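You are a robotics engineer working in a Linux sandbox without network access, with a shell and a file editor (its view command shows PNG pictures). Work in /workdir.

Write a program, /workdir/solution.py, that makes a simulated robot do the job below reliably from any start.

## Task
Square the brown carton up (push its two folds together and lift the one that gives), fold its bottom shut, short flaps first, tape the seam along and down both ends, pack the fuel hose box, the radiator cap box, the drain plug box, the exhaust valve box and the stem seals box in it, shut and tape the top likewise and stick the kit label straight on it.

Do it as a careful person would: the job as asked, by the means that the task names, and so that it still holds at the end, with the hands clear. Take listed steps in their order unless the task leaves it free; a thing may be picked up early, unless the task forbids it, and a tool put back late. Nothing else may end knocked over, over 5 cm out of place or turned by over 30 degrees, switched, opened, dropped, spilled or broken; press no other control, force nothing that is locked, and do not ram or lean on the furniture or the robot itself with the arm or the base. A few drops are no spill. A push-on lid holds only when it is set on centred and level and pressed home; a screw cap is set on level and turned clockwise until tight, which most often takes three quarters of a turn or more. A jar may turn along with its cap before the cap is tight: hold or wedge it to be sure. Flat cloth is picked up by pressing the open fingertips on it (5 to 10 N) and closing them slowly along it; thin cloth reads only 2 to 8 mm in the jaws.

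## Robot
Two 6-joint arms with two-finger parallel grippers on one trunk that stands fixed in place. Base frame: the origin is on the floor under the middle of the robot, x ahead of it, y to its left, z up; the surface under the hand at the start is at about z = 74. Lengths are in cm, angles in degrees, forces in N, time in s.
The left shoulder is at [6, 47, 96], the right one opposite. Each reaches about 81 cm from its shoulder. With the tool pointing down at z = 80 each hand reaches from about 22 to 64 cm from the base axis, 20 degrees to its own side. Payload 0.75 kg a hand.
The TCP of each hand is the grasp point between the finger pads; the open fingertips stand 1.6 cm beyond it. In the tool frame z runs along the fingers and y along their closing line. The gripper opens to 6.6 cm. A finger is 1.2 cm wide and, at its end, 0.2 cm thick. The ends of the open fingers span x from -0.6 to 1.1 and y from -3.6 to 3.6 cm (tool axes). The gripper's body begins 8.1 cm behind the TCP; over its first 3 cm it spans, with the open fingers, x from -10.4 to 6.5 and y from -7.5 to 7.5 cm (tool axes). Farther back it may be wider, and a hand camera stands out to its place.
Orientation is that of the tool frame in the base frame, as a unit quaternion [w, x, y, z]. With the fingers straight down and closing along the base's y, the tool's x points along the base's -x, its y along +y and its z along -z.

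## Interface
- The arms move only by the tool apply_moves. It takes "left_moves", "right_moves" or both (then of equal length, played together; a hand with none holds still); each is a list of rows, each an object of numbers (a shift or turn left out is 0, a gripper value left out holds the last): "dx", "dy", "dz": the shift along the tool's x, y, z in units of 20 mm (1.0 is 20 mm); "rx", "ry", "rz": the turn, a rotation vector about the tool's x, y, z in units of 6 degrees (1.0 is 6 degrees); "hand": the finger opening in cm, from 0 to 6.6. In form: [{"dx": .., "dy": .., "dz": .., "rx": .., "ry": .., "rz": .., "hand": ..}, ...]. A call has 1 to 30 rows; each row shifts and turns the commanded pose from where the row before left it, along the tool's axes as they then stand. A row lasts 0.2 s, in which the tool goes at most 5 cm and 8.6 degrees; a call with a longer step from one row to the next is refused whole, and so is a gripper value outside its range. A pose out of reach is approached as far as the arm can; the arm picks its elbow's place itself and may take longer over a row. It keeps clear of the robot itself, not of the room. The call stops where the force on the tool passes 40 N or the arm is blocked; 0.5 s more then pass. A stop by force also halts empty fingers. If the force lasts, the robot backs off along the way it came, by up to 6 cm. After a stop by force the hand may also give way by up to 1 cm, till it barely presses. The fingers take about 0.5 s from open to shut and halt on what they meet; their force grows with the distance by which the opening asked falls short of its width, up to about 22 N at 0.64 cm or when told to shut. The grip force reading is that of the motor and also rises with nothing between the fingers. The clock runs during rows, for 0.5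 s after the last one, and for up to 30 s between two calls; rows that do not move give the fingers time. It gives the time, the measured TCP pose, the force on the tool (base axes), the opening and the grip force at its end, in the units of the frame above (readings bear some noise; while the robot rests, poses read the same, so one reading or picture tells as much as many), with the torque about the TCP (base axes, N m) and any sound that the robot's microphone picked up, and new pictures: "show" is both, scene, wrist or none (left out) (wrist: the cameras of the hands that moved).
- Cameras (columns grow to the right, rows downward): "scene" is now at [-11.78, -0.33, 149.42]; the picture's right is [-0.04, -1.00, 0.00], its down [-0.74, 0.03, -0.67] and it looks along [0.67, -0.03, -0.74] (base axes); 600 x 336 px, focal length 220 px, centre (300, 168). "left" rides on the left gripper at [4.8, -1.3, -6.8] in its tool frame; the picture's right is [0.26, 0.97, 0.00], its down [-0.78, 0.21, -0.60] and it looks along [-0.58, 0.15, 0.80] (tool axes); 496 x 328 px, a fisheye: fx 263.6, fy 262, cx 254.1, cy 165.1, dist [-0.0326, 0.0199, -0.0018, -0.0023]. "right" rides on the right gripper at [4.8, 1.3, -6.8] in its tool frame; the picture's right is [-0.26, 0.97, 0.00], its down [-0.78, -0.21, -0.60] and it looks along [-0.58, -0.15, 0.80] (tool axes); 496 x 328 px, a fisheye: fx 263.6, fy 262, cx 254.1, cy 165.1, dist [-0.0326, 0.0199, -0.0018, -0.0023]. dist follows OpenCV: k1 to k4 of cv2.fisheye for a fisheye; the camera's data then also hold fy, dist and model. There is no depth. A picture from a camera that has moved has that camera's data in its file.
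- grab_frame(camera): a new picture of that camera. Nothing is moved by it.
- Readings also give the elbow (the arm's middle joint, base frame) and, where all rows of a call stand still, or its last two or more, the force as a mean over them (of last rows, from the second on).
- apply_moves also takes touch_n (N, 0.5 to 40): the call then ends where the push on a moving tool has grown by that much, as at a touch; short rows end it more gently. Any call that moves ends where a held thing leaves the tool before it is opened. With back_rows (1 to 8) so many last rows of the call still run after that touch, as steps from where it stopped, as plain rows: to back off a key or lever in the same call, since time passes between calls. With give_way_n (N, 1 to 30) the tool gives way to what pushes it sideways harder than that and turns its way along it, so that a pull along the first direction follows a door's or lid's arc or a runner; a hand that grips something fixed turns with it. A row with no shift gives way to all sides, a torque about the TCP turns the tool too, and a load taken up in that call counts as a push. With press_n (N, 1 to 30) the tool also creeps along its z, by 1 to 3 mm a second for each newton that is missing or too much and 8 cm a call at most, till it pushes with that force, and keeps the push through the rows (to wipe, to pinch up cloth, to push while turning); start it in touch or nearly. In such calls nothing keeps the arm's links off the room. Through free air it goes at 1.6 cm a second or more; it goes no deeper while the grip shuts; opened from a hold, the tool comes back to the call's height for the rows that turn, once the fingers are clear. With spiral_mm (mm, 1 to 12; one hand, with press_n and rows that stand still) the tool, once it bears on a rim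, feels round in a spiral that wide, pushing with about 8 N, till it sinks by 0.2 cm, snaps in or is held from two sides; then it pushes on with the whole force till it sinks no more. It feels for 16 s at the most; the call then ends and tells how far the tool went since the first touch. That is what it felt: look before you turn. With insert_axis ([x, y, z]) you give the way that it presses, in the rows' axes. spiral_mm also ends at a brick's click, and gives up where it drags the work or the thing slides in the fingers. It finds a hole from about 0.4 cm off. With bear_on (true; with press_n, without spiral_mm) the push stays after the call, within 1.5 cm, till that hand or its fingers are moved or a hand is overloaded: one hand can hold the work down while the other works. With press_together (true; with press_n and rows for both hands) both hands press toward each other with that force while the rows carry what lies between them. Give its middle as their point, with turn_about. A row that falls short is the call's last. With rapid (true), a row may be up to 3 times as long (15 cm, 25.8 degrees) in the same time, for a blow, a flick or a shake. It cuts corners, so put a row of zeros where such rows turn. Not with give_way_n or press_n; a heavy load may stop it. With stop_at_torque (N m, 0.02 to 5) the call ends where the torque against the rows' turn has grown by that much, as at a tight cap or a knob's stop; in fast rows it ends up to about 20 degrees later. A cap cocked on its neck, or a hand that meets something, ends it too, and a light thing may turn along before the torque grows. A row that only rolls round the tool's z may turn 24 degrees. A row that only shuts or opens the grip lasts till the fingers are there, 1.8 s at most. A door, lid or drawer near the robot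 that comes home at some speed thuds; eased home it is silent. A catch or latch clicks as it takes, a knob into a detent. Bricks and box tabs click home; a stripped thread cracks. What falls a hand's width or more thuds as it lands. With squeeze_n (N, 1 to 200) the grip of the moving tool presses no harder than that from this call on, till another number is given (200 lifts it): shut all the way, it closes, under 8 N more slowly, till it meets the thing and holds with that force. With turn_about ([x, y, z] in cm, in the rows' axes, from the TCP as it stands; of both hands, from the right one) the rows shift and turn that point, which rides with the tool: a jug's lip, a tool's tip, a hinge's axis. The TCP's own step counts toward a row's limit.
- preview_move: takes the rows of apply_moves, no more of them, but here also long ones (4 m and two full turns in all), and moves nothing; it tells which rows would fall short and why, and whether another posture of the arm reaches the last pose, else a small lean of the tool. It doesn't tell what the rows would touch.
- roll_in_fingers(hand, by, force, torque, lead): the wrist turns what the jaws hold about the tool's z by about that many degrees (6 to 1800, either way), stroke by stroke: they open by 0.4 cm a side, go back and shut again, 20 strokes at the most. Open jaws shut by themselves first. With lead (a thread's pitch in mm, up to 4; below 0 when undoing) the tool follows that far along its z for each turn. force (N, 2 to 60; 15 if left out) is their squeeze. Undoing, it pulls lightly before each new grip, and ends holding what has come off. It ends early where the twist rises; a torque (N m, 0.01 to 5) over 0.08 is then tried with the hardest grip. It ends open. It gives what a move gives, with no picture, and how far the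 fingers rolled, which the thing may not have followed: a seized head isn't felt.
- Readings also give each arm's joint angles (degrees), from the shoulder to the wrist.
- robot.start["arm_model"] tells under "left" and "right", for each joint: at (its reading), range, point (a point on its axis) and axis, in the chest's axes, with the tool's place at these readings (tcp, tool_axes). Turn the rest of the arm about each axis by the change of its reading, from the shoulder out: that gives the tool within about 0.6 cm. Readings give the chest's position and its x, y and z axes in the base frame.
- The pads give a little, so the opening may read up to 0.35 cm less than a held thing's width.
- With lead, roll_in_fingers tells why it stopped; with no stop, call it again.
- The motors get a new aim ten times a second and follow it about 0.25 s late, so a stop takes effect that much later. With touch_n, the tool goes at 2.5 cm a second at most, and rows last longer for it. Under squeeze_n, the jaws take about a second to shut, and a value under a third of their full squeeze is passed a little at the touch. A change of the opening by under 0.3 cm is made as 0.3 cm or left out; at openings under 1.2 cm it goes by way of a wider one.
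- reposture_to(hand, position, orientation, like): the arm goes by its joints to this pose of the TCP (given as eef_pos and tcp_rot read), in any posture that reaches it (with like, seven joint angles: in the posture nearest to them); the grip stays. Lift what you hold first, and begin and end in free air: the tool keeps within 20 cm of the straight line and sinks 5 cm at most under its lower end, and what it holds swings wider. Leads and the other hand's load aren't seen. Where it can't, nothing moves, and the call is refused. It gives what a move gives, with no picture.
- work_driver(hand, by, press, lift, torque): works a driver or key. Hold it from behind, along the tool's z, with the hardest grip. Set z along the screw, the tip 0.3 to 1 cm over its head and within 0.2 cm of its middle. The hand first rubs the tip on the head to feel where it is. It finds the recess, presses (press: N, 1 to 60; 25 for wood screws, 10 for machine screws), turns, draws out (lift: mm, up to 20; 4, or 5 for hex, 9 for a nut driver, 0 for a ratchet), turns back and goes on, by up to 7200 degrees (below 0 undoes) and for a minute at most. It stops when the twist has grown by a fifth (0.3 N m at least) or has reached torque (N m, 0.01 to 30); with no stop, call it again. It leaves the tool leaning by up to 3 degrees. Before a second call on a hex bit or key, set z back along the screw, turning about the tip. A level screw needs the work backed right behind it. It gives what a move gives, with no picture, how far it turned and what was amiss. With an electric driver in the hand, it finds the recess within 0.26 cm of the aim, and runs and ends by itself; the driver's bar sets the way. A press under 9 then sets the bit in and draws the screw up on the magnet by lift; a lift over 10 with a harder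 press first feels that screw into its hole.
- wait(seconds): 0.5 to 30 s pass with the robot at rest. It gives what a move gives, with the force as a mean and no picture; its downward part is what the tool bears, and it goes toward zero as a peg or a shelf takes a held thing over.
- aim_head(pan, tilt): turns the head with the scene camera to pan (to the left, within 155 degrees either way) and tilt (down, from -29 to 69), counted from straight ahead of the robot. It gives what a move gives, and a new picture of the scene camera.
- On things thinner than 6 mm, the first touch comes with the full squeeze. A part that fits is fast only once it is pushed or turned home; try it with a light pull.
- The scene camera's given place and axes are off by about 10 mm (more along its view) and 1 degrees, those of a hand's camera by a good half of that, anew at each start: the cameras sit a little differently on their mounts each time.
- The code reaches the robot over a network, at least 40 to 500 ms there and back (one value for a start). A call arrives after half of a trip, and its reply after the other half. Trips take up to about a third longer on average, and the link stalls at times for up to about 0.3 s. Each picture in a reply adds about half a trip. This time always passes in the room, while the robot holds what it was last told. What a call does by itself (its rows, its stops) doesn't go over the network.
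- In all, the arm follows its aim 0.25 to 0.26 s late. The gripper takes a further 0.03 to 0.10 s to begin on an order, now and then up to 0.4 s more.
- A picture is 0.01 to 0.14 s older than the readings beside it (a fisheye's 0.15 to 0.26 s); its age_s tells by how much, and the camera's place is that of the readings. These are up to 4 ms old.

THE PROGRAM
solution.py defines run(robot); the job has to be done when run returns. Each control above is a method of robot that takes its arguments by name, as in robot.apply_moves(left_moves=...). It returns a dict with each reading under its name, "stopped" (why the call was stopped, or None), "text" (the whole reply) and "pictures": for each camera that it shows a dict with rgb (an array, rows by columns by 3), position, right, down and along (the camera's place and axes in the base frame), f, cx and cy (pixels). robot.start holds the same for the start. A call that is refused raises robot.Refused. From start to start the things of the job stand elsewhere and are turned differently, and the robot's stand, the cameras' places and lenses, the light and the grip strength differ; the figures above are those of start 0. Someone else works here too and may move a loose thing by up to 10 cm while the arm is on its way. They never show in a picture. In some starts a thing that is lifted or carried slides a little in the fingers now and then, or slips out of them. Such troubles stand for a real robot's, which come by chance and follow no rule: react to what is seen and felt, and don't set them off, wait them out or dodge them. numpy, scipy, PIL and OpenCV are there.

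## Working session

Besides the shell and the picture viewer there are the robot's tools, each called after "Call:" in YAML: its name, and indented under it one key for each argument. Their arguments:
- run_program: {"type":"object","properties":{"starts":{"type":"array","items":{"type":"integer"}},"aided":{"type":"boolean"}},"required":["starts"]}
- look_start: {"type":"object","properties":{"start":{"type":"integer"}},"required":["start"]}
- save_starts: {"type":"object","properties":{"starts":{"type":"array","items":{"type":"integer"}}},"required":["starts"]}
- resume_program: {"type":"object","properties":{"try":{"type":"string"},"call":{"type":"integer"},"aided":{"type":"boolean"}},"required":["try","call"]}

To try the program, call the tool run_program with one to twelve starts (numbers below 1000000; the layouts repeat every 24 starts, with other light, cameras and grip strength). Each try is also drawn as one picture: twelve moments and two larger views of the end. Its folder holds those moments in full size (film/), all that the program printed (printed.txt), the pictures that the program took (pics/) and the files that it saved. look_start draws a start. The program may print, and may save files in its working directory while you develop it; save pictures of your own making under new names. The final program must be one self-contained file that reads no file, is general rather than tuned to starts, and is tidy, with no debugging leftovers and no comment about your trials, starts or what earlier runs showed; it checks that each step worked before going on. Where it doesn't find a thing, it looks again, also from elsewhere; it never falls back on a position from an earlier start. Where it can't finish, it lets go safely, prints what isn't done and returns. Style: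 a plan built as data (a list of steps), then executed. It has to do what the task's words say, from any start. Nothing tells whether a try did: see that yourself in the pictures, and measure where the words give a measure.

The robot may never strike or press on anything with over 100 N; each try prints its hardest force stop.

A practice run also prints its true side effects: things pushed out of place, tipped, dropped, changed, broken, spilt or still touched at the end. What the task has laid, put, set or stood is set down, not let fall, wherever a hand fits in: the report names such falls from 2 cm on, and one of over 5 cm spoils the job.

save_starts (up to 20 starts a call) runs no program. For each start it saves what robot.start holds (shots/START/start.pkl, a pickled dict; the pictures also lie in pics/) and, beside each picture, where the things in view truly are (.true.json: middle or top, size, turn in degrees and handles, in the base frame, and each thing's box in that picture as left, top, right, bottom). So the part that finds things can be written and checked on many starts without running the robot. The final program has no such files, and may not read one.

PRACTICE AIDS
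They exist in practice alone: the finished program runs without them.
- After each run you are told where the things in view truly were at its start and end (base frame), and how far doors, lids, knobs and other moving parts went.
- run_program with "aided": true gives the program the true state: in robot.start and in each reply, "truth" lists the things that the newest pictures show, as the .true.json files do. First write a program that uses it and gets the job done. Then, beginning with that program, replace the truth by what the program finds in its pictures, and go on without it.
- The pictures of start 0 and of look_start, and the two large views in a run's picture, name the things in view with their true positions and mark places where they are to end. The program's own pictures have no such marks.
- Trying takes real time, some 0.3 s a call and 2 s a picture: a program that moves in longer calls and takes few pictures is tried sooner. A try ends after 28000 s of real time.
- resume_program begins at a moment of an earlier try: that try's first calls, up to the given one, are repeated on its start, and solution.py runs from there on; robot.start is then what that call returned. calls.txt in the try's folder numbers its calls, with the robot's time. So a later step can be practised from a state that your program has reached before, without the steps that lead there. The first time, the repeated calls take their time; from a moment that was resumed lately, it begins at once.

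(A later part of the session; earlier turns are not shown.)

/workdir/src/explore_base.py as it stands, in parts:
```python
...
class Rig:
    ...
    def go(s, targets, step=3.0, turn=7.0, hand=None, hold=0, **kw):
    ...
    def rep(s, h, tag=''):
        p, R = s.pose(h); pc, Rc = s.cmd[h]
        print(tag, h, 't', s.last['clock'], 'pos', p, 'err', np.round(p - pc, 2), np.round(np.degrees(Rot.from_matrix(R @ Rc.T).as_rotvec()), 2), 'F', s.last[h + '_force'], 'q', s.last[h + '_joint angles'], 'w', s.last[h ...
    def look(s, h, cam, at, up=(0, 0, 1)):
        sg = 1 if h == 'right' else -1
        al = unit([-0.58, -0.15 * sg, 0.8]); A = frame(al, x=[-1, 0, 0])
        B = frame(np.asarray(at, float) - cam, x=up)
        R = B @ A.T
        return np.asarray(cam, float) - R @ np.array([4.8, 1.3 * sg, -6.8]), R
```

Call:
run_program:
  starts: [5]
  aided: true

```text
start 5: the program ran to its end; ended at 39 s after 28 calls; force stops 0; side effects: none; picture: runs/004_start5/film.png
truly, at the start (base frame, cm): brown carton middle [38.5, 8.5, 74.2], turned -90.0 degrees; fuel hose box middle [31.5, 28.2, 76.0], turned 21.0 degrees; brown carton inside top [34.0, 8.5, 82.8], turned -90.0 degrees; radiator cap box middle [42.8, 32.2, 76.0], turned 180.0 degrees; drain plug box middle [57.0, 28.3, 75.3], turned -42.0 degrees; exhaust valve box middle [46.1, 44.4, 75.4], turned -96.0 degrees; stem seals box middle [26.6, 38.4, 75.1], turned 62.0 degrees; kit label middle [53.5, -40.5, 81.5], turned -90.0 degrees; brown carton back bottom flap middle [29.1, -8.5, 75.2], turned to 0.0 degrees (shut 90.0, open 0.0); brown carton back wall middle [38.5, -8.5, 75.2], turned to 178.0 degrees (shut 90.0, open 0.0); brown carton front bottom flap middle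 [29.1, 8.5, 74.2], turned to 0.0 degrees (shut 90.0, open 0.0); brown carton left bottom flap middle [29.5, 12.0, 74.9], turned to 0.0 degrees (shut 90.0, open 0.0); brown carton left wall middle [38.5, 12.0, 74.9], turned to 2.0 degrees (shut 90.0, open 0.0); brown carton back top flap middle [47.9, -8.5, 75.2], turned to 0.0 degrees (shut 90.0, open 0.0); brown carton front top flap middle [47.9, 8.5, 74.2], turned to 0.0 degrees (shut 90.0, open 0.0); brown carton left top flap middle [47.5, 12.0, 74.9], turned to 0.0 degrees (shut 90.0, open 0.0)
truly, at the end (base frame, cm): brown carton middle [38.5, 8.5, 74.2], turned -90.0 degrees; fuel hose box middle [31.5, 28.2, 76.0], turned 21.0 degrees; brown carton inside top [34.0, 8.5, 82.8], turned -90.0 degrees; radiator cap box middle [42.8, 32.2, 76.0], turned 180.0 degrees; drain plug box middle [57.0, 28.3, 75.3], turned -42.0 degrees; exhaust valve box middle [46.1, 44.4, 75.4], turned -96.0 degrees; stem seals box middle [26.6, 38.4, 75.1], turned 62.0 degrees; kit label middle [53.5, -40.5, 81.5], turned -90.0 degrees; red tape gun middle [30.0, -39.7, 76.9], turned 90.0 degrees; brown carton left bottom flap middle [29.5, 12.0, 74.9], turned to 0.0 degrees (shut 90.0, open 0.0); label feeder middle [56.1, -40.5, 77.7], turned -90.0 degrees; brown carton left wall middle [38.5, 12.0, 74.9], turned to 2.0 degrees (shut 90.0, open 0.0); brown carton front bottom flap middle [29.1, 8.5, 74.2], turned to 0.0 degrees (shut 90.0, open 0.0); brown carton left top flap middle [47.5, 12.0, 74.9], turned to 0.0 degrees (shut 90.0, open 0.0)
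truly, parts that move: brown carton back bottom flap turns from 90 (shut) to 0 (open) degrees: 0 at the start, 0 to 0 on the way, 0 at the end; brown carton back wall turns from 90 (shut) to 0 (open) degrees: 178 at the start, 178 to 178 on the way, 178 at the end; brown carton front bottom flap turns from 90 (shut) to 0 (open) degrees: 0 at the start, 0 to 0 on the way, 0 at the end; brown carton left bottom flap turns from 90 (shut) to 0 (open) degrees: 0 at the start, 0 to 0 on the way, 0 at the end; brown carton left wall turns from 90 (shut) to 0 (open) degrees: 2 at the start, 2 to 2 on the way, 2 at the end; brown carton back top flap turns from 90 (shut) to 0 (open) degrees: 0 at the start, 0 to 0 on the way, 0 at the end; brown carton front top flap turns from 90 (shut) to 0 (open) degrees: 0 at the start, 0 to 0 on the way, 0 at the end; brown carton left top flap turns from 90 (shut) to 0 (open) degrees: 0 at the start, 0 to 0 on the way, 0 at the end
em seals box', 'centre': [26.6, 38.4, 75.1], 'size': [6.0, 4.5, 2.2], 'yaw': 62.0, 'tilt': 0, 'foot_top_z': [74.0, 76.2]}, {'name': 'kit label', 'centre': [53.5, -40.5, 81.5], 'size': [7.6, 11.4, 0.0], 'yaw': -90.0, 'tilt': 0, 'foot_top_z': [81.4, 81.6]}, {'name': 'red tape gun', 'centre': [30.0, -39.7, 76.9], 'size': [30.7, 12.5, 5.8], 'yaw': 90.0, 'tilt': 0, 'foot_top_z': [74.0, 79.8], 'handles': [[31.7, -49.0, 76.9]]}, {'name': 'label feeder', 'centre': [56.1, -40.5, 77.7], 'size': [12.0, 11.8, 7.5], 'yaw': -90.0, 'tilt': 0, 'foot_top_z': [74.0, 81.5]}, {'name': 'brown carton back wall', 'centre': [38.5, -8.5, 75.2], 'moves': 'turns', 'axis': [-1.0, 0.0, 0.0], 'pivot': [38.5, -20.5, 75.0], 'now': 178.0, 'shut_open': [90.0, 0.0]}, {'name': 'brown carton back top flap', 'centre': [47.9, -8.5, 75.2], 'handles':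 [[51.4, -8.5, 75.2]], 'moves': 'turns', 'axis': [0.0, 1.0, 0.0], 'pivot': [43.6, -8.5, 75.2], 'now': 0.0, 'shut_open': [90.0, 0.0]}, {'name': 'brown carton back bottom flap', 'centre': [29.1, -8.5, 75.2], 'handles': [[25.6, -12.4, 75.2]], 'moves': 'turns', 'axis': [0.0, -1.0, 0.0], 'pivot': [33.4, -8.5, 75.2], 'now': 0.0, 'shut_open': [90.0, 0.0]}, {'name': 'brown carton left bottom flap', 'centre': [29.5, 12.0, 74.9], 'handles': [[26.0, 9.3, 75.0]], 'moves': 'turns', 'axis': [0.0, -1.0, 0.03], 'pivot': [33.8, 12.0, 74.9], 'now': 0.0, 'shut_open': [90.0, 0.0]}, {'name': 'brown carton left wall', 'centre': [38.5, 12.0, 74.9], 'moves': 'turns', 'axis': [-1.0, 0.0, 0.0], 'pivot': [38.5, 3.5, 75.0], 'now': 2.0, 'shut_open': [90.0, 0.0]}, {'name': 'brown carton front bottom flap', 'centre': [29.1, 8.5, 74.2], 'handles': [[25.6, 12.4, 74.2]], 'moves': 'turns', 'axis': [0.0, 1.0, 0.0], 'pivot': [33.4, 8.5, 74.2], 'now': 0.0, 'shut_open': [90.0, 0.0]}]
clock: 38.6
left_eef_pos: [30.08, 40.03, 104.92]
left_tcp_rot: [-0.003, -0.002, 1.0, 0.0]
left_force: [4.6, -1.3, 1.8]
left_torque: [0.04, -0.01, 0.03]
left_gripper_width: 6.6
left_grasp_force: 0.0
left_joint angles: [16.0, -20.2, 0.0, 112.8, 0.2, 87.9, 16.2]
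left_elbow: [1.41, 48.3, 126.19]
right_eef_pos: [29.83, -44.85, 108.98]
right_tcp_rot: [-0.192, 0.037, 0.98, -0.044]
right_force: [-0.4, 0.4, -4.0]
right_torque: [-0.04, -0.14, -0.03]
right_gripper_width: 6.6
right_grasp_force: 0.0
right_joint angles: [6.5, -8.2, 0.0, 96.5, -1.8, 114.3, 10.3]
right_elbow: [7.61, -46.81, 126.51]
chest position: [0.01, -0.01, 96.0]
chest axes: [[1.0, 0.0, 0.0], [0.0, 1.0, 0.0], [0.0, 0.0, 1.0]]
head pan, tilt: [0.0, 55.1]
```

```bash
cd /workdir; ls runs/004_start5 runs/004_start5/*/; cut -c1-330 runs/004_start5/printed.txt | head -80; cat runs/004_start5/calls.txt | cut -c1-200 | head -30
```

```text
runs/004_start5:
calls.txt
film
film.png
pics
printed.txt
solution.py

runs/004_start5/film/:
00_0s.png
01_7s.png
02_7s.png
03_13s.png
04_20s.png
05_26s.png
06_26s.png
07_31s.png
08_37s.png
09_39s.png
10_39s.png
11_39s.png

runs/004_start5/pics/:
000_left.json
000_left.png
000_right.json
000_right.png
000_scene.json
000_scene.png
007_right.json
007_right.png
009_right.json
009_right.png
011_right.json
011_right.png
014_right.json
014_right.png
016_right.json
016_right.png
019_right.json
019_right.png
021_right.json
021_right.png
024_right.json
024_right.png
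026_right.json
026_right.png
029_right.json
029_right.png
031_right.json
031_right.png
034_scene.json
034_scene.png
/workdir/runs/004_start5 ['Refused', 'start']
dict_keys(['stopped', 'text', 'clock', 'left_eef_pos', 'left_tcp_rot', 'left_force', 'left_torque', 'left_gripper_width', 'left_grasp_force', 'left_joint angles', 'left_elbow', 'right_eef_pos', 'right_tcp_rot', 'right_force', 'right_torque', 'right_gripper_width', 'right_grasp_force', 'right_joint angles', 'right_elbow', 'chest 
 left t 1.7 pos [ 30.14  39.94 104.95] err [ 0.14 -0.06 -0.05] [0.   0.34 0.23] F [3.5, -1.4, 1.9] q [16.2, -20.1, 0.0, 112.6, 0.1, 87.9, 16.3] w 6.6
clock: 1.7
left_eef_pos: [30.14, 39.94, 104.95]
left_tcp_rot: [-0.003, -0.002, 1.0, 0.0]
left_force: [3.5, -1.4, 1.9]
left_torque: [0.03, 0.01, 0.02]
left_gripper_width: 6.6
left_grasp_force: 0.1
left_joint angles: [16.2, -20.1, 0.0, 112.6, 0.1, 87.9, 16.3]
left_elbow: [1.51, 48.3, 126.21]
right_eef_pos: [28.84, -1.78, 95.14]
right_tcp_rot: [-0.005, -0.002, 1.0, -0.006]
right_force: [1.7, 3.3, 1.9]
right_torque: [-0.12, 0.01, 0.03]
right_gripper_width: 6.6
right_grasp_force: 0.0
right_joint angles: [63.1, 32.5, 0.0, 63.3, 0.2, 85.1, 62.9]
right_elbow: [15.51, -28.1, 118.1]
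left joints allow a turn about the tool's z of: [190.0, -160.0]
chest position: [0.01, -0.01, 96.0]
chest axes: [[1.0, 0.0, 0.0], [0.0, 1.0, 0.0], [0.0, 0.0, 1.0]]
head pan, tilt: [-2.2, 50.5]
dict_keys(['stopped', 'text', 'clock', 'left_eef_pos', 'left_tcp_rot', 'left_force', 'left_torque', 'left_gripper_width', 'left_grasp_force', 'left_joint angles', 'left_elbow', 'right_eef_pos', 'right_tcp_rot', 'right_force', 'right_torque', 'right_gripper_width', 'right_grasp_force', 'right_joint angles', 'right_elbow', "left j
 left t 2.6 pos [ 30.09  40.03 104.92] err [ 0.09  0.03 -0.08] [0.   0.34 0.23] F [4.7, -1.4, 1.9] q [16.0, -20.2, 0.0, 112.7, 0.1, 87.9, 16.2] w 6.6
 left t 3.5 pos [ 30.09  40.03 104.92] err [ 0.09  0.03 -0.08] [0.   0.34 0.23] F [3.9, -2.0, 1.6] q [16.0, -20.2, 0.0, 112.7, 0.1, 87.9, 16.2] w 6.6
 left t 4.4 pos [ 30.09  40.03 104.92] err [ 0.09  0.03 -0.08] [0.   0.34 0.23] F [3.8, -1.9, 1.9] q [16.0, -20.2, 0.0, 112.7, 0.1, 87.9, 16.2] w 6.6
 right t 7.1 pos [55.31 -0.18 97.17] err [-0.3   0.07  0.33] [ 0.36  0.38 -0.01] F [-8.8, -8.4, -2.1] q [45.6, 51.1, 0.0, 32.3, -8.1, 63.0, 31.0] w 6.6
 right t 8.4 pos [56.13  0.58 97.2 ] err [-9.51 -9.48  0.09] [ 0.12  2.1  -2.09] F [-4.3, -3.3, -0.3] q [45.6, 59.8, 0.0, 15.5, -7.6, 70.7, 29.7] w 6.6
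 right t 10.9 pos [ 55.92 -16.01  95.2 ] err [-9.85 -9.4  -1.86] [-0.55  3.67 -1.89] F [6.7, 4.7, -0.4] q [32.6, 27.3, 0.0, 78.1, -3.3, 42.0, 22.9] w 6.6
 right t 12.9 pos [ 54.78 -15.05  87.84] err [-10.36  -9.74   0.25] [ 0.16  1.79 -1.73] F [-6.7, -4.3, 0.7] q [33.5, 35.3, 0.0, 76.2, -1.4, 44.2, 28.3] w 6.6
 right t 15.4 pos [5.541e+01 8.000e-02 8.793e+01] err [-9.54 -9.98  0.22] [ 0.13  2.   -2.44] F [-3.2, -3.1, -0.4] q [43.9, 67.3, 0.0, 15.3, -1.2, 72.2, 27.7] w 6.6
dict_keys(['stopped', 'text', 'taken', 'truth', 'pictures'])
taken
 right t 20.5 pos [ 17.39 -36.36  92.08] err [-10.73  -8.13   1.21] [ 0.53  1.21 -1.69] F [3.9, 3.1, -0.4] q [38.3, -26.3, 0.0, 143.6, 3.9, 71.9, 57.4] w 6.6
[{'name': 'brown carton', 'centre': [38.5, 8.5, 74.2], 'size': [24.0, 10.1, 0.4], 'yaw': -90.0, 'tilt': 0, 'foot_top_z': [74.0, 74.3]}, {'name': 'fuel hose box', 'centre': [31.5, 28.2, 76.0], 'size': [10.0, 4.5, 4.0], 'yaw': 21.0, 'tilt': 0, 'foot_top_z': [74.0, 78.0]}, {'name': 'brown carton inside', 'top': [34.0, 8.5, 82.8], '
 right t 22.4 pos [ 19.09 -32.78  85.47] err [-11.08  -8.63   2.46] [ 0.52  1.5  -3.61] F [0.1, 0.4, 3.1] q [43.7, -13.7, 0.0, 148.5, 4.9, 47.2, 55.1] w 6.6
[{'name': 'brown carton', 'centre': [38.5, 8.5, 74.2], 'size': [24.0, 10.1, 0.4], 'yaw': -90.0, 'tilt': 0, 'foot_top_z': [74.0, 74.3]}, {'name': 'fuel hose box', 'centre': [31.5, 28.2, 76.0], 'size': [10.0, 4.5, 4.0], 'yaw': 21.0, 'tilt': 0, 'foot_top_z': [74.0, 78.0]}, {'name': 'brown carton inside', 'top': [34.0, 8.5, 82.8], '
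 right t 25.9 pos [ 27.82 -38.88  87.67] err [-11.69  -9.21   1.84] [ 0.17  1.56 -2.77] F [-4.9, -0.6, 2.4] q [6.8, 36.7, 0.0, 105.4, 17.1, 111.4, 23.3] w 6.6
[{'name': 'brown carton', 'centre': [38.5, 8.5, 74.2], 'size': [24.0, 10.1, 0.4], 'yaw': -90.0, 'tilt': 0, 'foot_top_z': [74.0, 74.3]}, {'name': 'fuel hose box', 'centre': [31.5, 28.2, 76.0], 'size': [10.0, 4.5, 4.0], 'yaw': 21.0, 'tilt': 0, 'foot_top_z': [74.0, 78.0]}, {'name': 'brown carton inside', 'top': [34.0, 8.5, 82.8], '
 right t 28.5 pos [ 19.17 -45.2   88.35] err [-8.3  -6.07  1.98] [-4.42 21.45 -3.93] F [5.2, 0.1, 0.0] q [-7.9, -6.7, 0.0, 142.6, 10.6, 76.6, -5.3] w 6.6
[{'name': 'brown carton', 'centre': [38.5, 8.5, 74.2], 'size': [24.0, 10.1, 0.4], 'yaw': -90.0, 'tilt': 0, 'foot_top_z': [74.0, 74.3]}, {'name': 'fuel hose box', 'centre': [31.5, 28.2, 76.0], 'size': [10.0, 4.5, 4.0], 'yaw': 21.0, 'tilt': 0, 'foot_top_z': [74.0, 78.0]}, {'name': 'brown carton inside', 'top': [34.0, 8.5, 82.8], '
 right t 30.9 pos [ 33.7  -47.28  86.4 ] err [-8.7  -7.26 -3.12] [-4.27 21.04 -4.27] F [-3.8, -0.5, 0.1] q [-4.6, 2.2, 0.0, 128.6, 6.8, 55.8, -4.5] w 6.6
[{'name': 'brown carton', 'centre': [38.5, 8.5, 74.2], 'size': [24.0, 10.1, 0.4], 'yaw': -90.0, 'tilt': 0, 'foot_top_z': [74.0, 74.3]}, {'name': 'fuel hose box', 'centre': [31.5, 28.2, 76.0], 'size': [10.0, 4.5, 4.0], 'yaw': 21.0, 'tilt': 0, 'foot_top_z': [74.0, 78.0]}, {'name': 'brown carton inside', 'top': [34.0, 8.5, 82.8], '
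 right t 34.1 pos [ 40.01 -36.2   82.22] err [-8.66 -8.13 -6.59] [-4.79 20.96 -4.27] F [-3.9, -2.9, -0.3] q [24.6, 22.4, 0.0, 109.7, -14.6, 59.9, 99.2] w 6.6
[{'name': 'brown carton', 'centre': [38.5, 8.5, 74.2], 'size': [24.0, 10.1, 0.4], 'yaw': -90.0, 'tilt': 0, 'foot_top_z': [74.0, 74.3]}, {'name': 'fuel hose box', 'centre': [31.5, 28.2, 76.0], 'size': [10.0, 4.5, 4.0], 'yaw': 21.0, 'tilt': 0, 'foot_top_z': [74.0, 78.0]}, {'name': 'brown carton inside', 'top': [34.0, 8.5, 82.8], '
clock: 38.6
left_eef_pos: [30.08, 40.03, 104.92]
left_tcp_rot: [-0.003, -0.002, 1.0, 0.0]
left_force: [4.6, -1.3, 1.8]
left_torque: [0.04, -0.01, 0.03]
left_gripper_width: 6.6
left_grasp_force: 0.0
left_joint angles: [16.0, -20.2, 0.0, 112.8, 0.2, 87.9, 16.2]
left_elbow: [1.41, 48.3, 126.19]
right_eef_pos: [29.83, -44.85, 108.98]
right_tcp_rot: [-0.192, 0.037, 0.98, -0.044]
right_force: [-0.4, 0.4, -4.0]
right_torque: [-0.04, -0.14, -0.03]
right_gripper_width: 6.6
right_grasp_force: 0.0
right_joint angles: [6.5, -8.2, 0.0, 96.5, -1.8, 114.3, 10.3]
right_elbow: [7.61, -46.81, 126.51]
chest position: [0.01, -0.01, 96.0]
chest axes: [[1.0, 0.0, 0.0], [0.0, 1.0, 0.0], [0.0, 0.0, 1.0]]
head pan, tilt: [0.0, 55.1]
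1 1.7 s apply_moves
2 2.6 s apply_moves
3 3.5 s apply_moves
4 4.4 s apply_moves
5 7.1 s apply_moves
6 7.3 s grab_frame
7 8.4 s apply_moves
8 8.6 s grab_frame
9 10.9 s apply_moves
10 11.1 s grab_frame
11 12.9 s apply_moves
12 13.2 s grab_frame
13 15.4 s apply_moves
14 15.7 s grab_frame
15 20.5 s apply_moves
16 20.7 s grab_frame
17 22.4 s apply_moves
18 22.6 s grab_frame
19 25.9 s apply_moves
20 26.1 s grab_frame
21 28.5 s apply_moves
22 28.7 s grab_frame
23 30.9 s apply_moves
24 31.1 s grab_frame
25 34.1 s apply_moves
26 34.3 s grab_frame
27 37.4 s apply_moves
28 38.6 s aim_head
```

View /workdir/runs/004_start5/film.png

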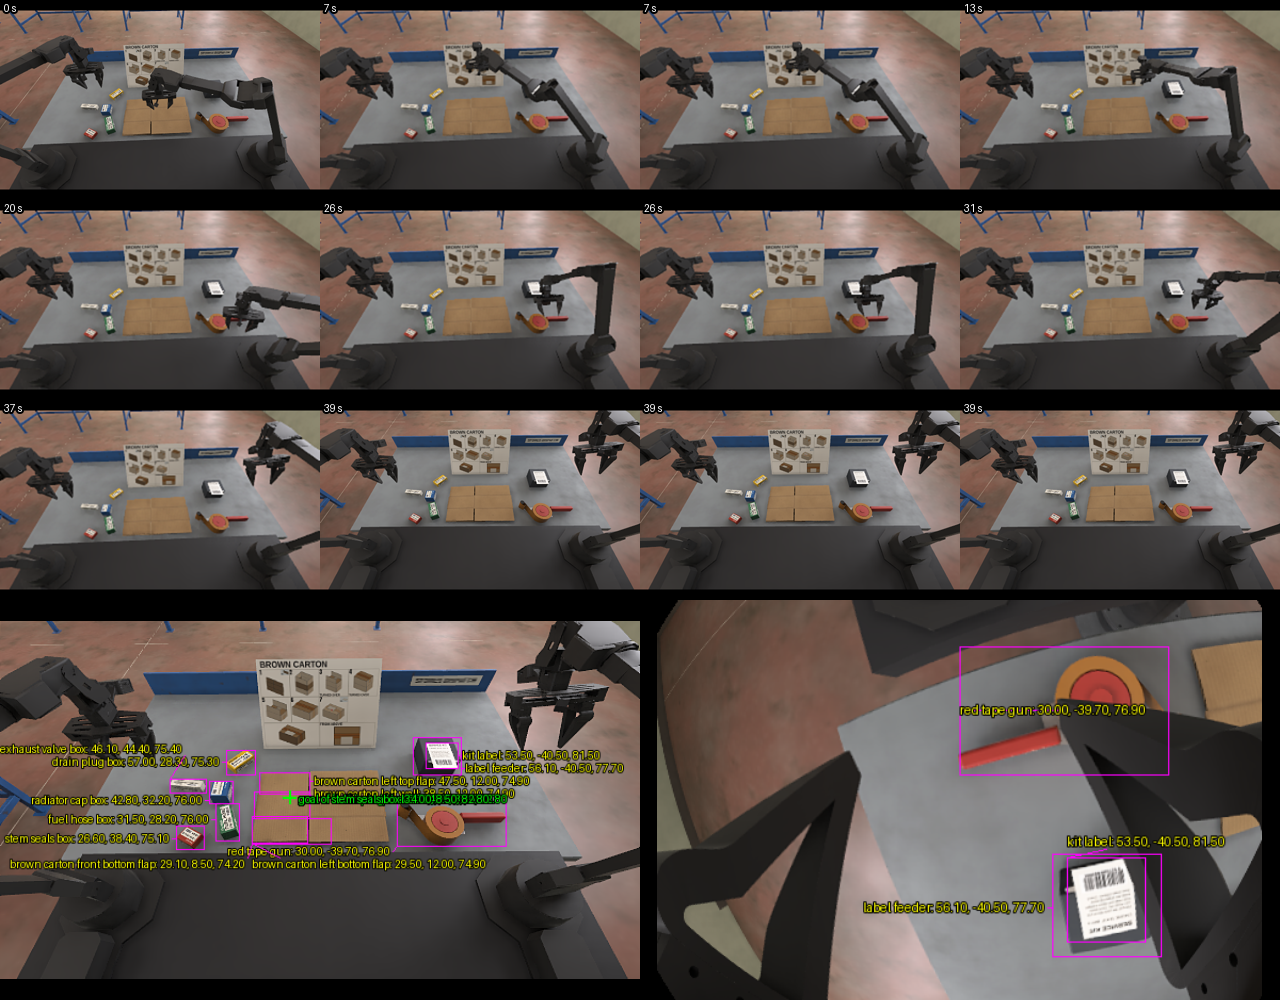

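```bash
cd /workdir; cat > mont.py <<'EOF'
#!/usr/bin/env python3
# usage: mont.py out cols scale rot files...
import sys
from PIL import Image, ImageDraw
out,cols,sc,rot=sys.argv[1],int(sys.argv[2]),float(sys.argv[3]),int(sys.argv[4]); fs=sys.argv[5:]
ims=[]
for f in fs:
    crop=None
    if '@' in f: f,c=f.split('@'); crop=tuple(map(int,c.split(',')))
    im=Image.open(f).convert('RGB')
    if crop: im=im.crop(crop)
    if rot and 'scene' not in f and 'film' not in f: im=im.rotate(180)
    im=im.resize((int(im.width*sc),int(im.height*sc)),Image.LANCZOS)
    ImageDraw.Draw(im).text((3,3),'/'.join(f.split('/')[-3::2]),fill=(255,255,0)); ims.append(im)
w=max(i.width for i in ims);h=max(i.height for i in ims)
W=Image.new('RGB',(w*min(cols,len(ims)),h*((len(ims)+cols-1)//cols)))
for i,im in enumerate(ims): W.paste(im,((i%cols)*w,(i//cols)*h))
W.save(out)
EOF
chmod +x mont.py; P=runs/004_start5/pics; ./mont.py v/a.png 2 1.8 1 $P/009_right.png $P/016_right.png $P/019_right.png $P/021_right.png $P/024_right.png $P/029_right.png
```

```text
(no output)
```

View /workdir/v/a.png

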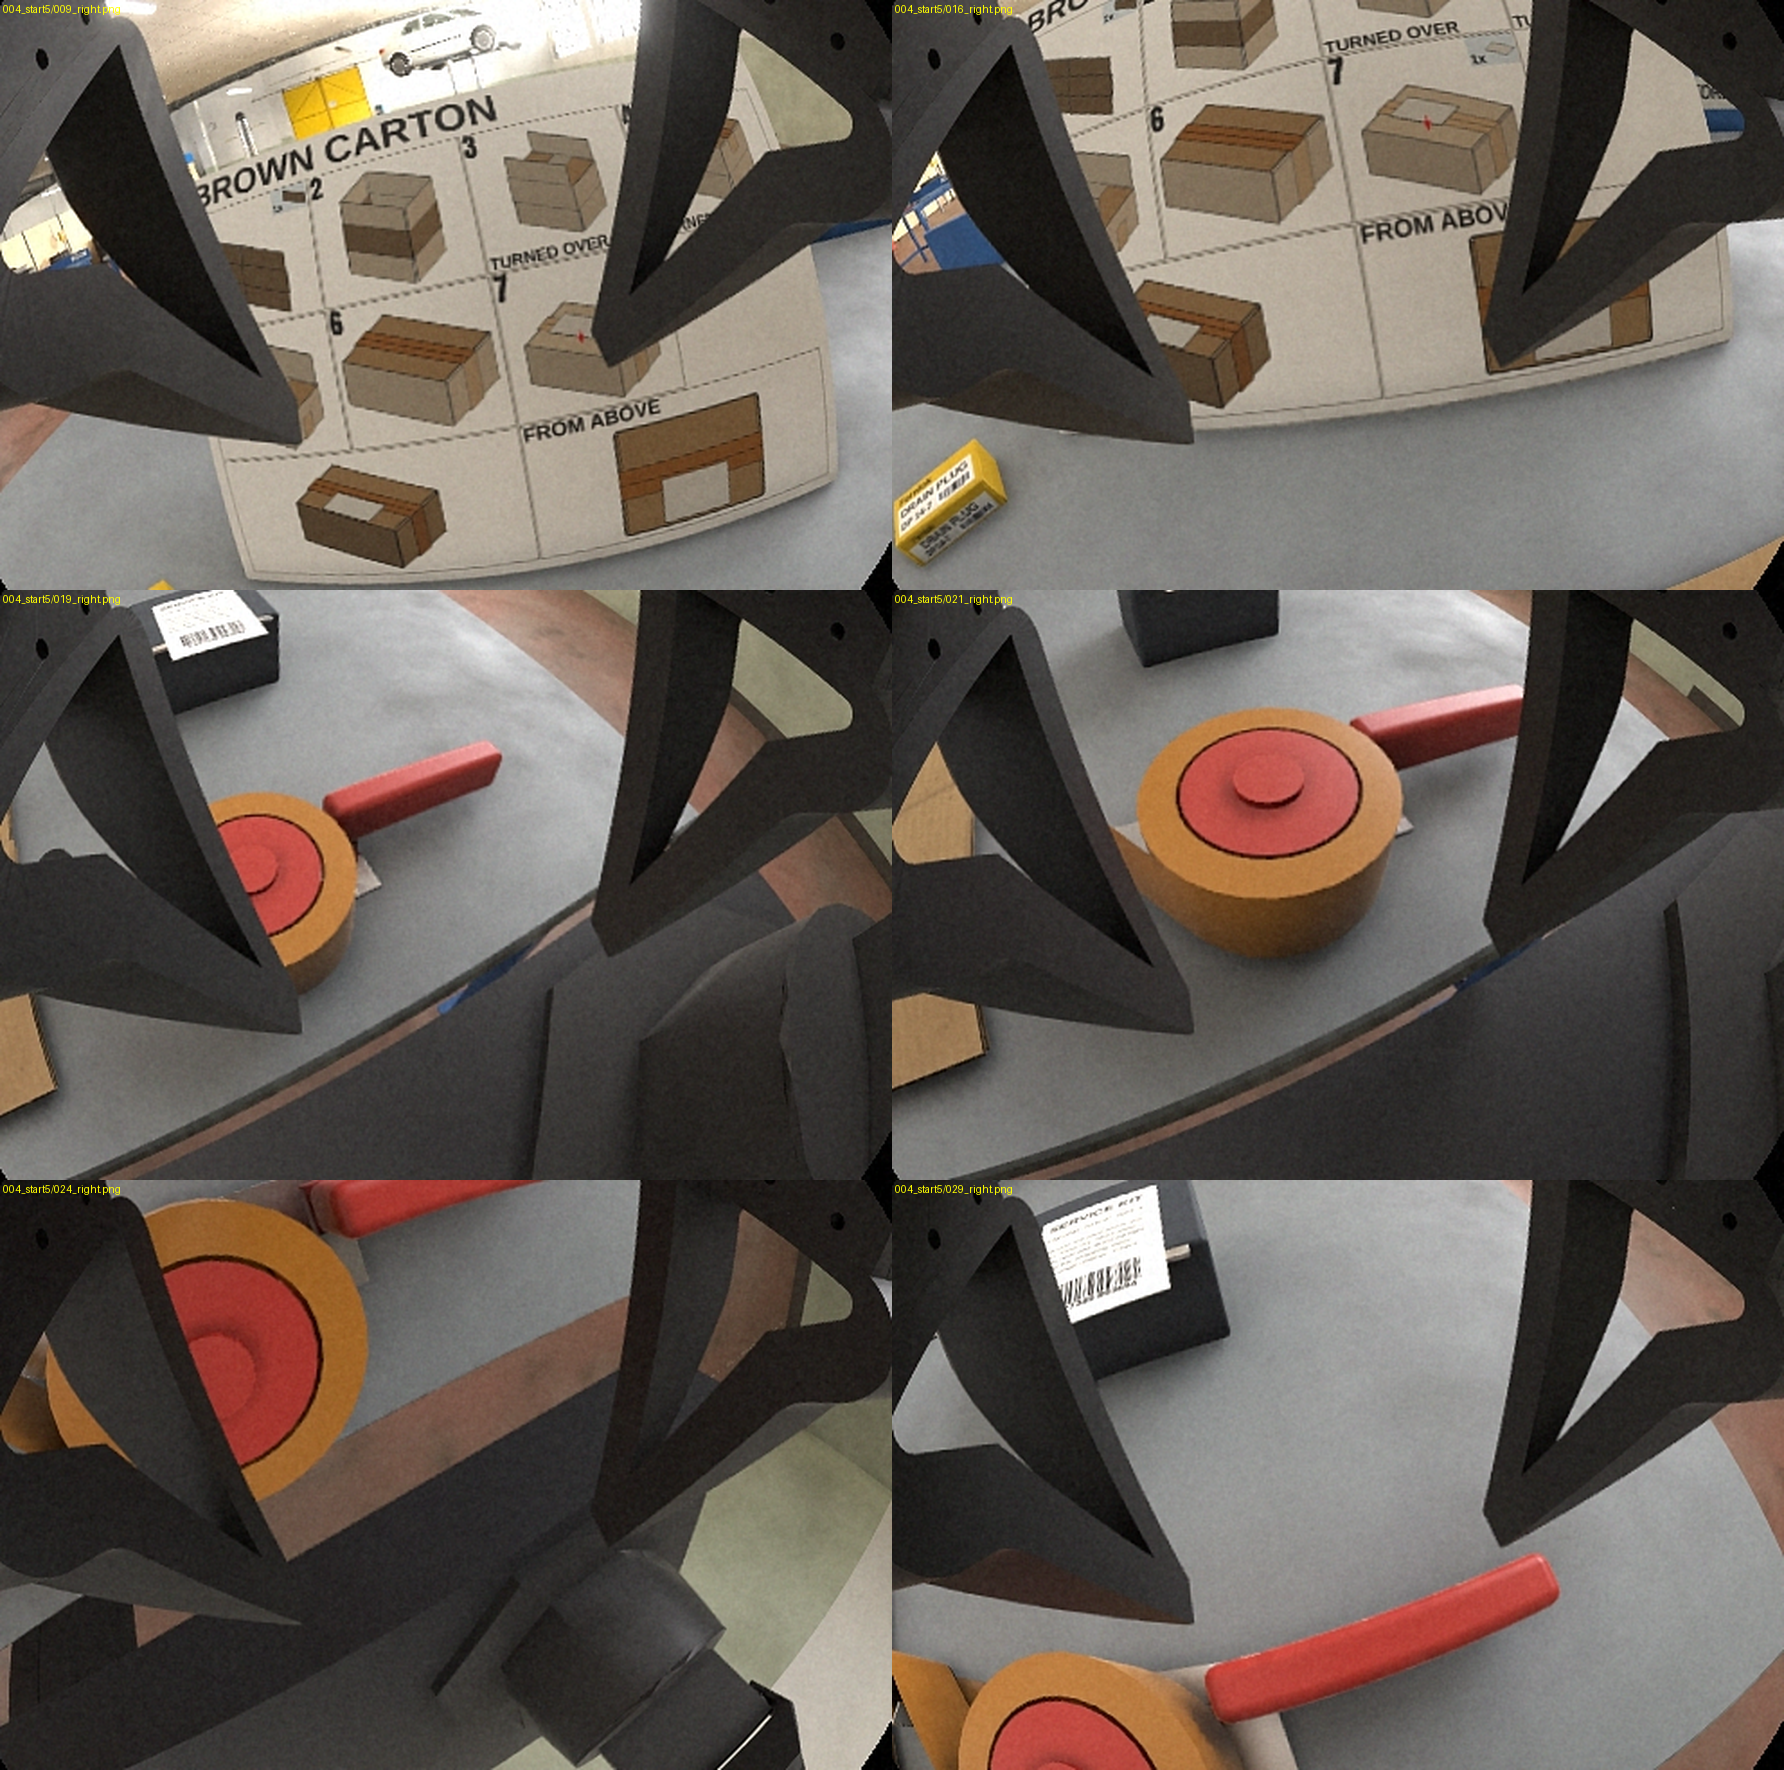

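```bash
cd /workdir; cat >> src/explore_base.py <<'EOF'

SHOULDER = {'left': np.array([6., 47., 96.]), 'right': np.array([6., -47., 96.])}
SIGN = {'left': -1, 'right': 1}
UPPER, FORE, HAND, CRANK = 30.585, 30.0, 19.98, 11.227
LIM = np.array([[-175, 175], [-104, 70], [2, 178], [-175, 175], [-105, 126], [-175, 175]], float)
def fk(h, q):
    if len(q) == 7: q = np.delete(q, 2)
    s = SIGN[h]
    R1 = rot(Z, s * q[0]); el = SHOULDER[h] + R1 @ rot(Y, q[1] + CRANK) @ Z * UPPER
    R3 = R1 @ rot(Y, q[1] + q[2]); wr = el + R3 @ Z * FORE
    R = R3 @ rot(Z, s * q[3]) @ rot(Y, q[4]) @ rot(Z, s * q[5])
    return wr + R @ Z * HAND, R, el, wr
def ik(h, p, R, flip=False):
    s = SIGN[h]; w = np.asarray(p, float) - R[:, 2] * HAND - SHOULDER[h]
    d = np.linalg.norm(w)
    if d > UPPER + FORE: return None
    az = np.degrees(np.arctan2(w[1], w[0])); lean = np.degrees(np.arctan2(np.hypot(w[0], w[1]), w[2]))
    a = np.degrees(np.arccos((UPPER**2 + d * d - FORE**2) / (2 * UPPER * d))); b = np.degrees(np.arccos((FORE**2 + d * d - UPPER**2) / (2 * FORE * d)))
    q1 = lean - a - CRANK; q2 = lean + b - q1
    M = (rot(Z, az) @ rot(Y, q1 + q2)).T @ R
    q4 = np.degrees(np.arccos(np.clip(M[2, 2], -1, 1))); q3 = np.degrees(np.arctan2(M[1, 2], M[0, 2])); q5 = np.degrees(np.arctan2(M[2, 1], -M[2, 0]))
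    if flip: q3, q4, q5 = (q3 + 360) % 360 - 180, -q4, (q5 + 360) % 360 - 180
    return np.array([s * az, q1, q2, s * q3, q4, s * q5])
def ok(h, p, R, m=2):
    q = ik(h, p, R)
    return q is not None and (q > LIM[:, 0] + m).all() and (q < LIM[:, 1] - m).all() and q[2] > 20
EOF
python3 - <<'EOF'
exec(open('src/explore_base.py').read())
np.set_printoptions(precision=2,suppress=True)
for h,q,p in [('right',[24.6, 22.4, 0.0, 109.7, -14.6, 59.9, 99.2],[ 40.01,-36.2,82.22]),('right',[6.8, 36.7, 0.0, 105.4, 17.1, 111.4, 23.3],[ 27.82,-38.88,87.67]),('left',[16.0, -20.2, 0.0, 112.8, 0.2, 87.9, 16.2],[30.08, 40.03, 104.92]),('right',[6.5, -8.2, 0.0, 96.5, -1.8, 114.3, 10.3],[29.83, -44.85, 108.98])]:
    a=fk(h,q);print(a[0],p,Rot.from_matrix(a[1]).as_quat(),ik(h,a[0],a[1]))
class F: start={'left_eef_pos':[0,0,0],'right_eef_pos':[0,0,0],'left_tcp_rot':[1,0,0,0],'right_tcp_rot':[1,0,0,0]}
g=Rig(F)
for cam,at,up in [([27,-30,96],[31,-30,76],[1,0,0]),([28,-27,91],[31,-26,77],[1,0.5,0]),([34,-36,89],[32,-26,77],[0,1,1]),([40,-30,89],[32,-26,77],[0,0,1]),([32,-17,88],[32,-26,77],[1,0,0]),([24,-22,92],[32,-26,77],[1,0,1]),([28,-40,104],[31,-40,77],[1,0,0]),([40,-40,89],[52,-40,80],[1,0,1]),([48,-40,98],[54,-40,80],[1,0,0]),([47,-26,85],[52,-40,80],[0,0,1])]:
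    p,R=g.look('right',np.array(cam),at,up);print(cam,p,ik('right',p,R),ok('right',p,R))
EOF
```

```text
[ 40.02 -36.22  82.22] [40.01, -36.2, 82.22] [ 0.54  0.83 -0.14  0.04] [ 24.6  22.4 109.7 -14.6  59.9  99.2]
[ 27.82 -38.89  87.65] [27.82, -38.88, 87.67] [ 0.15  0.78 -0.02 -0.61] [  6.8  36.7 105.4  17.1 111.4  23.3]
[ 30.04  40.04 104.87] [30.08, 40.03, 104.92] [-0.  1. -0. -0.] [ 16.  -20.2 112.8   0.2  87.9  16.2]
[ 29.83 -44.86 109.  ] [29.83, -44.85, 108.98] [ 0.04  0.98 -0.04 -0.19] [  6.5  -8.2  96.5  -1.8 114.3  10.3]
[27, -30, 96] [ 28.55 -30.02  87.72] [ 23.49   8.4  121.32  20.55  69.77  15.27] True
[28, -27, 91] [ 29.68 -26.48  82.76] [ 33.56  21.62 112.1   12.47  68.33   2.63] True
[34, -36, 89] [ 32.96 -30.73  82.51] [ 25.04  17.37 117.55  11.21  59.   -77.33] True
[40, -30, 89] [ 35.59 -27.77  82.18] [  35.25   21.12  110.75   -4.62   58.16 -115.51] True
[32, -17, 88] [ 31.89 -22.35  81.5 ] [40.57 43.05 83.    5.44 96.24 54.93] True
[24, -22, 92] [ 27.76 -23.95  84.72] [ 43.28   8.7  123.55   6.93  50.8   49.7 ] True
[28, -40, 104] [ 28.82 -40.02  95.62] [  5.81  -0.58 116.87  13.41  91.71   5.62] True
[40, -40, 89] [ 46.67 -40.02  83.86] [  5.42  14.72 119.52  18.97  28.53 -11.58] True
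[48, -40, 98] [ 50.56 -40.02  89.97] [ 3.74 34.05 72.94 11.7  89.35  3.52] True
[47, -26, 85] [ 49.65 -33.49  82.21] [ 32.49  31.85 100.55 -47.5   54.93 130.23] True
```

```bash
cd /workdir; cat > src/e1.py <<'EOF'
def run(robot):
    g = Rig(robot)
    print(robot.preview_move(right_moves=[{'dx':-1.0}]))
    for cam,at,up in [([27,-30,96],[31,-30,76],[1,0,0]),([28,-27,91],[31,-26,77],[1,0.5,0]),([34,-36,89.5],[32,-26,77],[0,1,1]),([40,-30,89],[32,-26,77],[0,0,1]),([32,-17,88.5],[32,-26,77],[1,0,0]),([24,-22,92],[32,-26,77],[1,0,1]),([28,-40,104],[31,-40,77],[1,0,0]),([40,-40,89],[52,-40,80],[1,0,1]),([48,-40,98],[54,-40,80],[1,0,0]),([45,-24,95],[52,-40,80],[0,0,1]),([46,-23,83.5],[50,-40,80],[0,0,1])]:
        t=g.look('right', np.array(cam), at, up)
        if not ok('right',*t): print('no',cam); continue
        g.go({'right': t}, hold=1); g.rep('right')
        r = robot.grab_frame(camera='right')
EOF
cat src/explore_base.py src/e1.py > solution.py
```

```text
(no output)
```

Call:
run_program:
  starts: [5]
  aided: true

```text
start 5: the program ran to its end; ended at 34 s after 23 calls; force stops 0; side effects: none; picture: runs/005_start5/film.png
truly, at the start (base frame, cm): brown carton middle [38.5, 8.5, 74.2], turned -90.0 degrees; fuel hose box middle [31.5, 28.2, 76.0], turned 21.0 degrees; brown carton inside top [34.0, 8.5, 82.8], turned -90.0 degrees; radiator cap box middle [42.8, 32.2, 76.0], turned 180.0 degrees; drain plug box middle [57.0, 28.3, 75.3], turned -42.0 degrees; exhaust valve box middle [46.1, 44.4, 75.4], turned -96.0 degrees; stem seals box middle [26.6, 38.4, 75.1], turned 62.0 degrees; kit label middle [53.5, -40.5, 81.5], turned -90.0 degrees; brown carton back bottom flap middle [29.1, -8.5, 75.2], turned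 to 0.0 degrees (shut 90.0, open 0.0); brown carton back wall middle [38.5, -8.5, 75.2], turned to 178.0 degrees (shut 90.0, open 0.0); brown carton front bottom flap middle [29.1, 8.5, 74.2], turned to 0.0 degrees (shut 90.0, open 0.0); brown carton left bottom flap middle [29.5, 12.0, 74.9], turned to 0.0 degrees (shut 90.0, open 0.0); brown carton left wall middle [38.5, 12.0, 74.9], turned to 2.0 degrees (shut 90.0, open 0.0); brown carton back top flap middle [47.9, -8.5, 75.2], turned to 0.0 degrees (shut 90.0, open 0.0); brown carton front top flap middle [47.9, 8.5, 74.2], turned to 0.0 degrees (shut 90.0, open 0.0); brown carton left top flap middle [47.5, 12.0, 74.9], turned to 0.0 degrees (shut 90.0, open 0.0)
truly, at the end (base frame, cm): brown carton middle [38.5, 8.5, 74.2], turned -90.0 degrees; fuel hose box middle [31.5, 28.2, 76.0], turned 21.0 degrees; brown carton inside top [34.0, 8.5, 82.8], turned -90.0 degrees; radiator cap box middle [42.8, 32.2, 76.0], turned 180.0 degrees; drain plug box middle [57.0, 28.3, 75.3], turned -42.0 degrees; exhaust valve box middle [46.1, 44.4, 75.4], turned -96.0 degrees; stem seals box middle [26.6, 38.4, 75.1], turned 62.0 degrees; kit label middle [53.5, -40.5, 81.5], turned -90.0 degrees; label feeder middle [56.1, -40.5, 77.7], turned -90.0 degrees; red tape gun middle [30.0, -39.7, 76.9], turned 90.0 degrees; brown carton back top flap middle [47.9, -8.5, 75.2], turned to 0.0 degrees (shut 90.0, open 0.0); brown carton back wall middle [38.5, -8.5, 75.2], turned to 178.0 degrees (shut 90.0, open 0.0); brown carton back bottom flap middle [29.1, -8.5, 75.2], turned to 0.0 degrees (shut 90.0, open 0.0); brown carton left wall middle [38.5, 12.0, 74.9], turned to 2.0 degrees (shut 90.0, open 0.0); brown carton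 left bottom flap middle [29.5, 12.0, 74.9], turned to 0.0 degrees (shut 90.0, open 0.0); brown carton left top flap middle [47.5, 12.0, 74.9], turned to 0.0 degrees (shut 90.0, open 0.0)
truly, parts that move: brown carton back bottom flap turns from 90 (shut) to 0 (open) degrees: 0 at the start, 0 to 0 on the way, 0 at the end; brown carton back wall turns from 90 (shut) to 0 (open) degrees: 178 at the start, 178 to 178 on the way, 178 at the end; brown carton front bottom flap turns from 90 (shut) to 0 (open) degrees: 0 at the start, 0 to 0 on the way, 0 at the end; brown carton left bottom flap turns from 90 (shut) to 0 (open) degrees: 0 at the start, 0 to 0 on the way, 0 at the end; brown carton left wall turns from 90 (shut) to 0 (open) degrees: 2 at the start, 2 to 2 on the way, 2 at the end; brown carton back top flap turns from 90 (shut) to 0 (open) degrees: 0 at the start, 0 to 0 on the way, 0 at the end; brown carton front top flap turns from 90 (shut) to 0 (open) degrees: 0 at the start, 0 to 0 on the way, 0 at the end; brown carton left top flap turns from 90 (shut) to 0 (open) degrees: 0 at the start, 0 to 0 on the way, 0 at the end
all', 'centre': [38.5, 12.0, 74.9], 'moves': 'turns', 'axis': [-1.0, 0.0, 0.0], 'pivot': [38.5, 3.5, 75.0], 'now': 2.0, 'shut_open': [90.0, 0.0]}, {'name': 'brown carton back top flap', 'centre': [47.9, -8.5, 75.2], 'handles': [[51.4, -8.5, 75.2]], 'moves': 'turns', 'axis': [0.0, 1.0, 0.0], 'pivot': [43.6, -8.5, 75.2], 'now': 0.0, 'shut_open': [90.0, 0.0]}, {'name': 'brown carton front top flap', 'centre': [47.9, 8.5, 74.2], 'handles': [[51.4, 8.5, 74.2]], 'moves': 'turns', 'axis': [0.0, -1.0, 0.0], 'pivot': [43.6, 8.5, 74.2], 'now': 0.0, 'shut_open': [90.0, 0.0]}, {'name': 'brown carton left top flap', 'centre': [47.5, 12.0, 74.9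], 'handles': [[51.0, 12.0, 74.9]], 'moves': 'turns', 'axis': [0.0, 1.0, -0.03], 'pivot': [43.2, 12.0, 74.9], 'now': 0.0, 'shut_open': [90.0, 0.0]}], 'pictures': {}}
 right t 3.1 pos [ 28.53 -29.72  87.35] err [-0.02  0.3  -0.37] [ 0.43  0.43 -0.01] F [4.9, 2.5, -1.6] q [23.6, 9.3, 0.0, 121.2, 21.3, 69.4, 14.7] w 6.6
 right t 5.1 pos [ 29.57 -26.35  83.11] err [-0.11  0.13  0.35] [ 0.61  0.01 -0.57] F [-4.0, -3.7, 1.1] q [33.4, 20.9, 0.0, 112.4, 13.2, 68.4, 2.5] w 6.6
 right t 8.5 pos [ 32.75 -30.63  82.38] err [-0.23  0.23 -0.52] [ 0.32  1.05 -0.27] F [4.5, 2.9, -1.6] q [25.5, 17.9, 0.0, 117.1, 10.8, 59.8, -76.2] w 6.6
 right t 11.5 pos [ 35.33 -27.67  82.48] err [-0.26  0.1   0.3 ] [ 0.79  0.15 -0.67] F [-3.1, -2.1, 0.1] q [35.1, 20.4, 0.0, 111.2, -3.7, 58.1, -115.6] w 6.6
 right t 17.6 pos [ 31.8  -22.04  82.22] err [-0.09  0.17  0.34] [0.64 0.19 0.45] F [-3.4, -3.3, 1.1] q [40.5, 41.8, 0.0, 83.4, 6.3, 96.2, 53.6] w 6.6
 right t 20.0 pos [ 27.8  -23.86  84.27] err [ 0.04  0.09 -0.45] [-0.11  0.53 -0.3 ] F [3.7, 3.8, -1.3] q [43.1, 9.7, 0.0, 123.3, 7.4, 50.5, 49.5] w 6.6
 right t 22.6 pos [ 28.5  -39.76  95.02] err [-0.32  0.26 -0.6 ] [ 0.85  1.01 -0.21] F [-1.4, 0.3, -2.9] q [5.7, 0.1, 0.0, 117.9, 14.3, 91.1, 5.0] w 6.6
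 right t 25.4 pos [ 46.6  -39.75  84.12] err [-0.07  0.27  0.26] [ 1.11 -0.23  0.01] F [-0.2, 0.2, 2.2] q [5.3, 14.3, 0.0, 119.8, 21.2, 28.8, -13.5] w 6.6
 right t 27.7 pos [ 50.37 -39.91  89.96] err [-0.19  0.11 -0.01] [1.14 0.01 0.26] F [-7.4, 0.5, -0.2] q [3.5, 33.7, 0.0, 73.7, 12.6, 89.1, 2.6] w 6.6
 right t 31.1 pos [ 47.47 -29.78  88.74] err [-0.04  0.02 -0.69] [ 0.51  0.76 -0.23] F [4.4, 1.9, -1.2] q [28.6, 18.9, 0.0, 100.2, -17.2, 53.0, 103.3] w 6.6
 right t 33.3 pos [ 47.73 -31.05  81.86] err [-0.13 -0.03  0.12] [ 1.05  0.17 -0.34] F [-4.3, -4.4, 1.5] q [38.5, 36.6, 0.0, 95.6, -47.4, 66.2, 138.7] w 6.6
```

```bash
cd /workdir; head -c 400 runs/005_start5/printed.txt; P=runs/005_start5/pics; F=($(ls $P/*_right.png)); ./mont.py v/a.png 3 1.3 1 ${F[@]:1:11}
```

```text
{'stopped': None, 'text': 'every row is in reach', 'every row is in reach': '', 'truth': [{'name': 'brown carton', 'centre': [38.5, 8.5, 74.2], 'size': [24.0, 10.1, 0.4], 'yaw': -90.0, 'tilt': 0, 'foot_top_z': [74.0, 74.3]}, {'name': 'fuel hose box', 'centre': [31.5, 28.2, 76.0], 'size': [10.0, 4.5, 4.0], 'yaw': 21.0, 'tilt': 0, 'foot_top_z': [74.0, 78.0]}, {'name': 'brown carton inside', 'top': [
```

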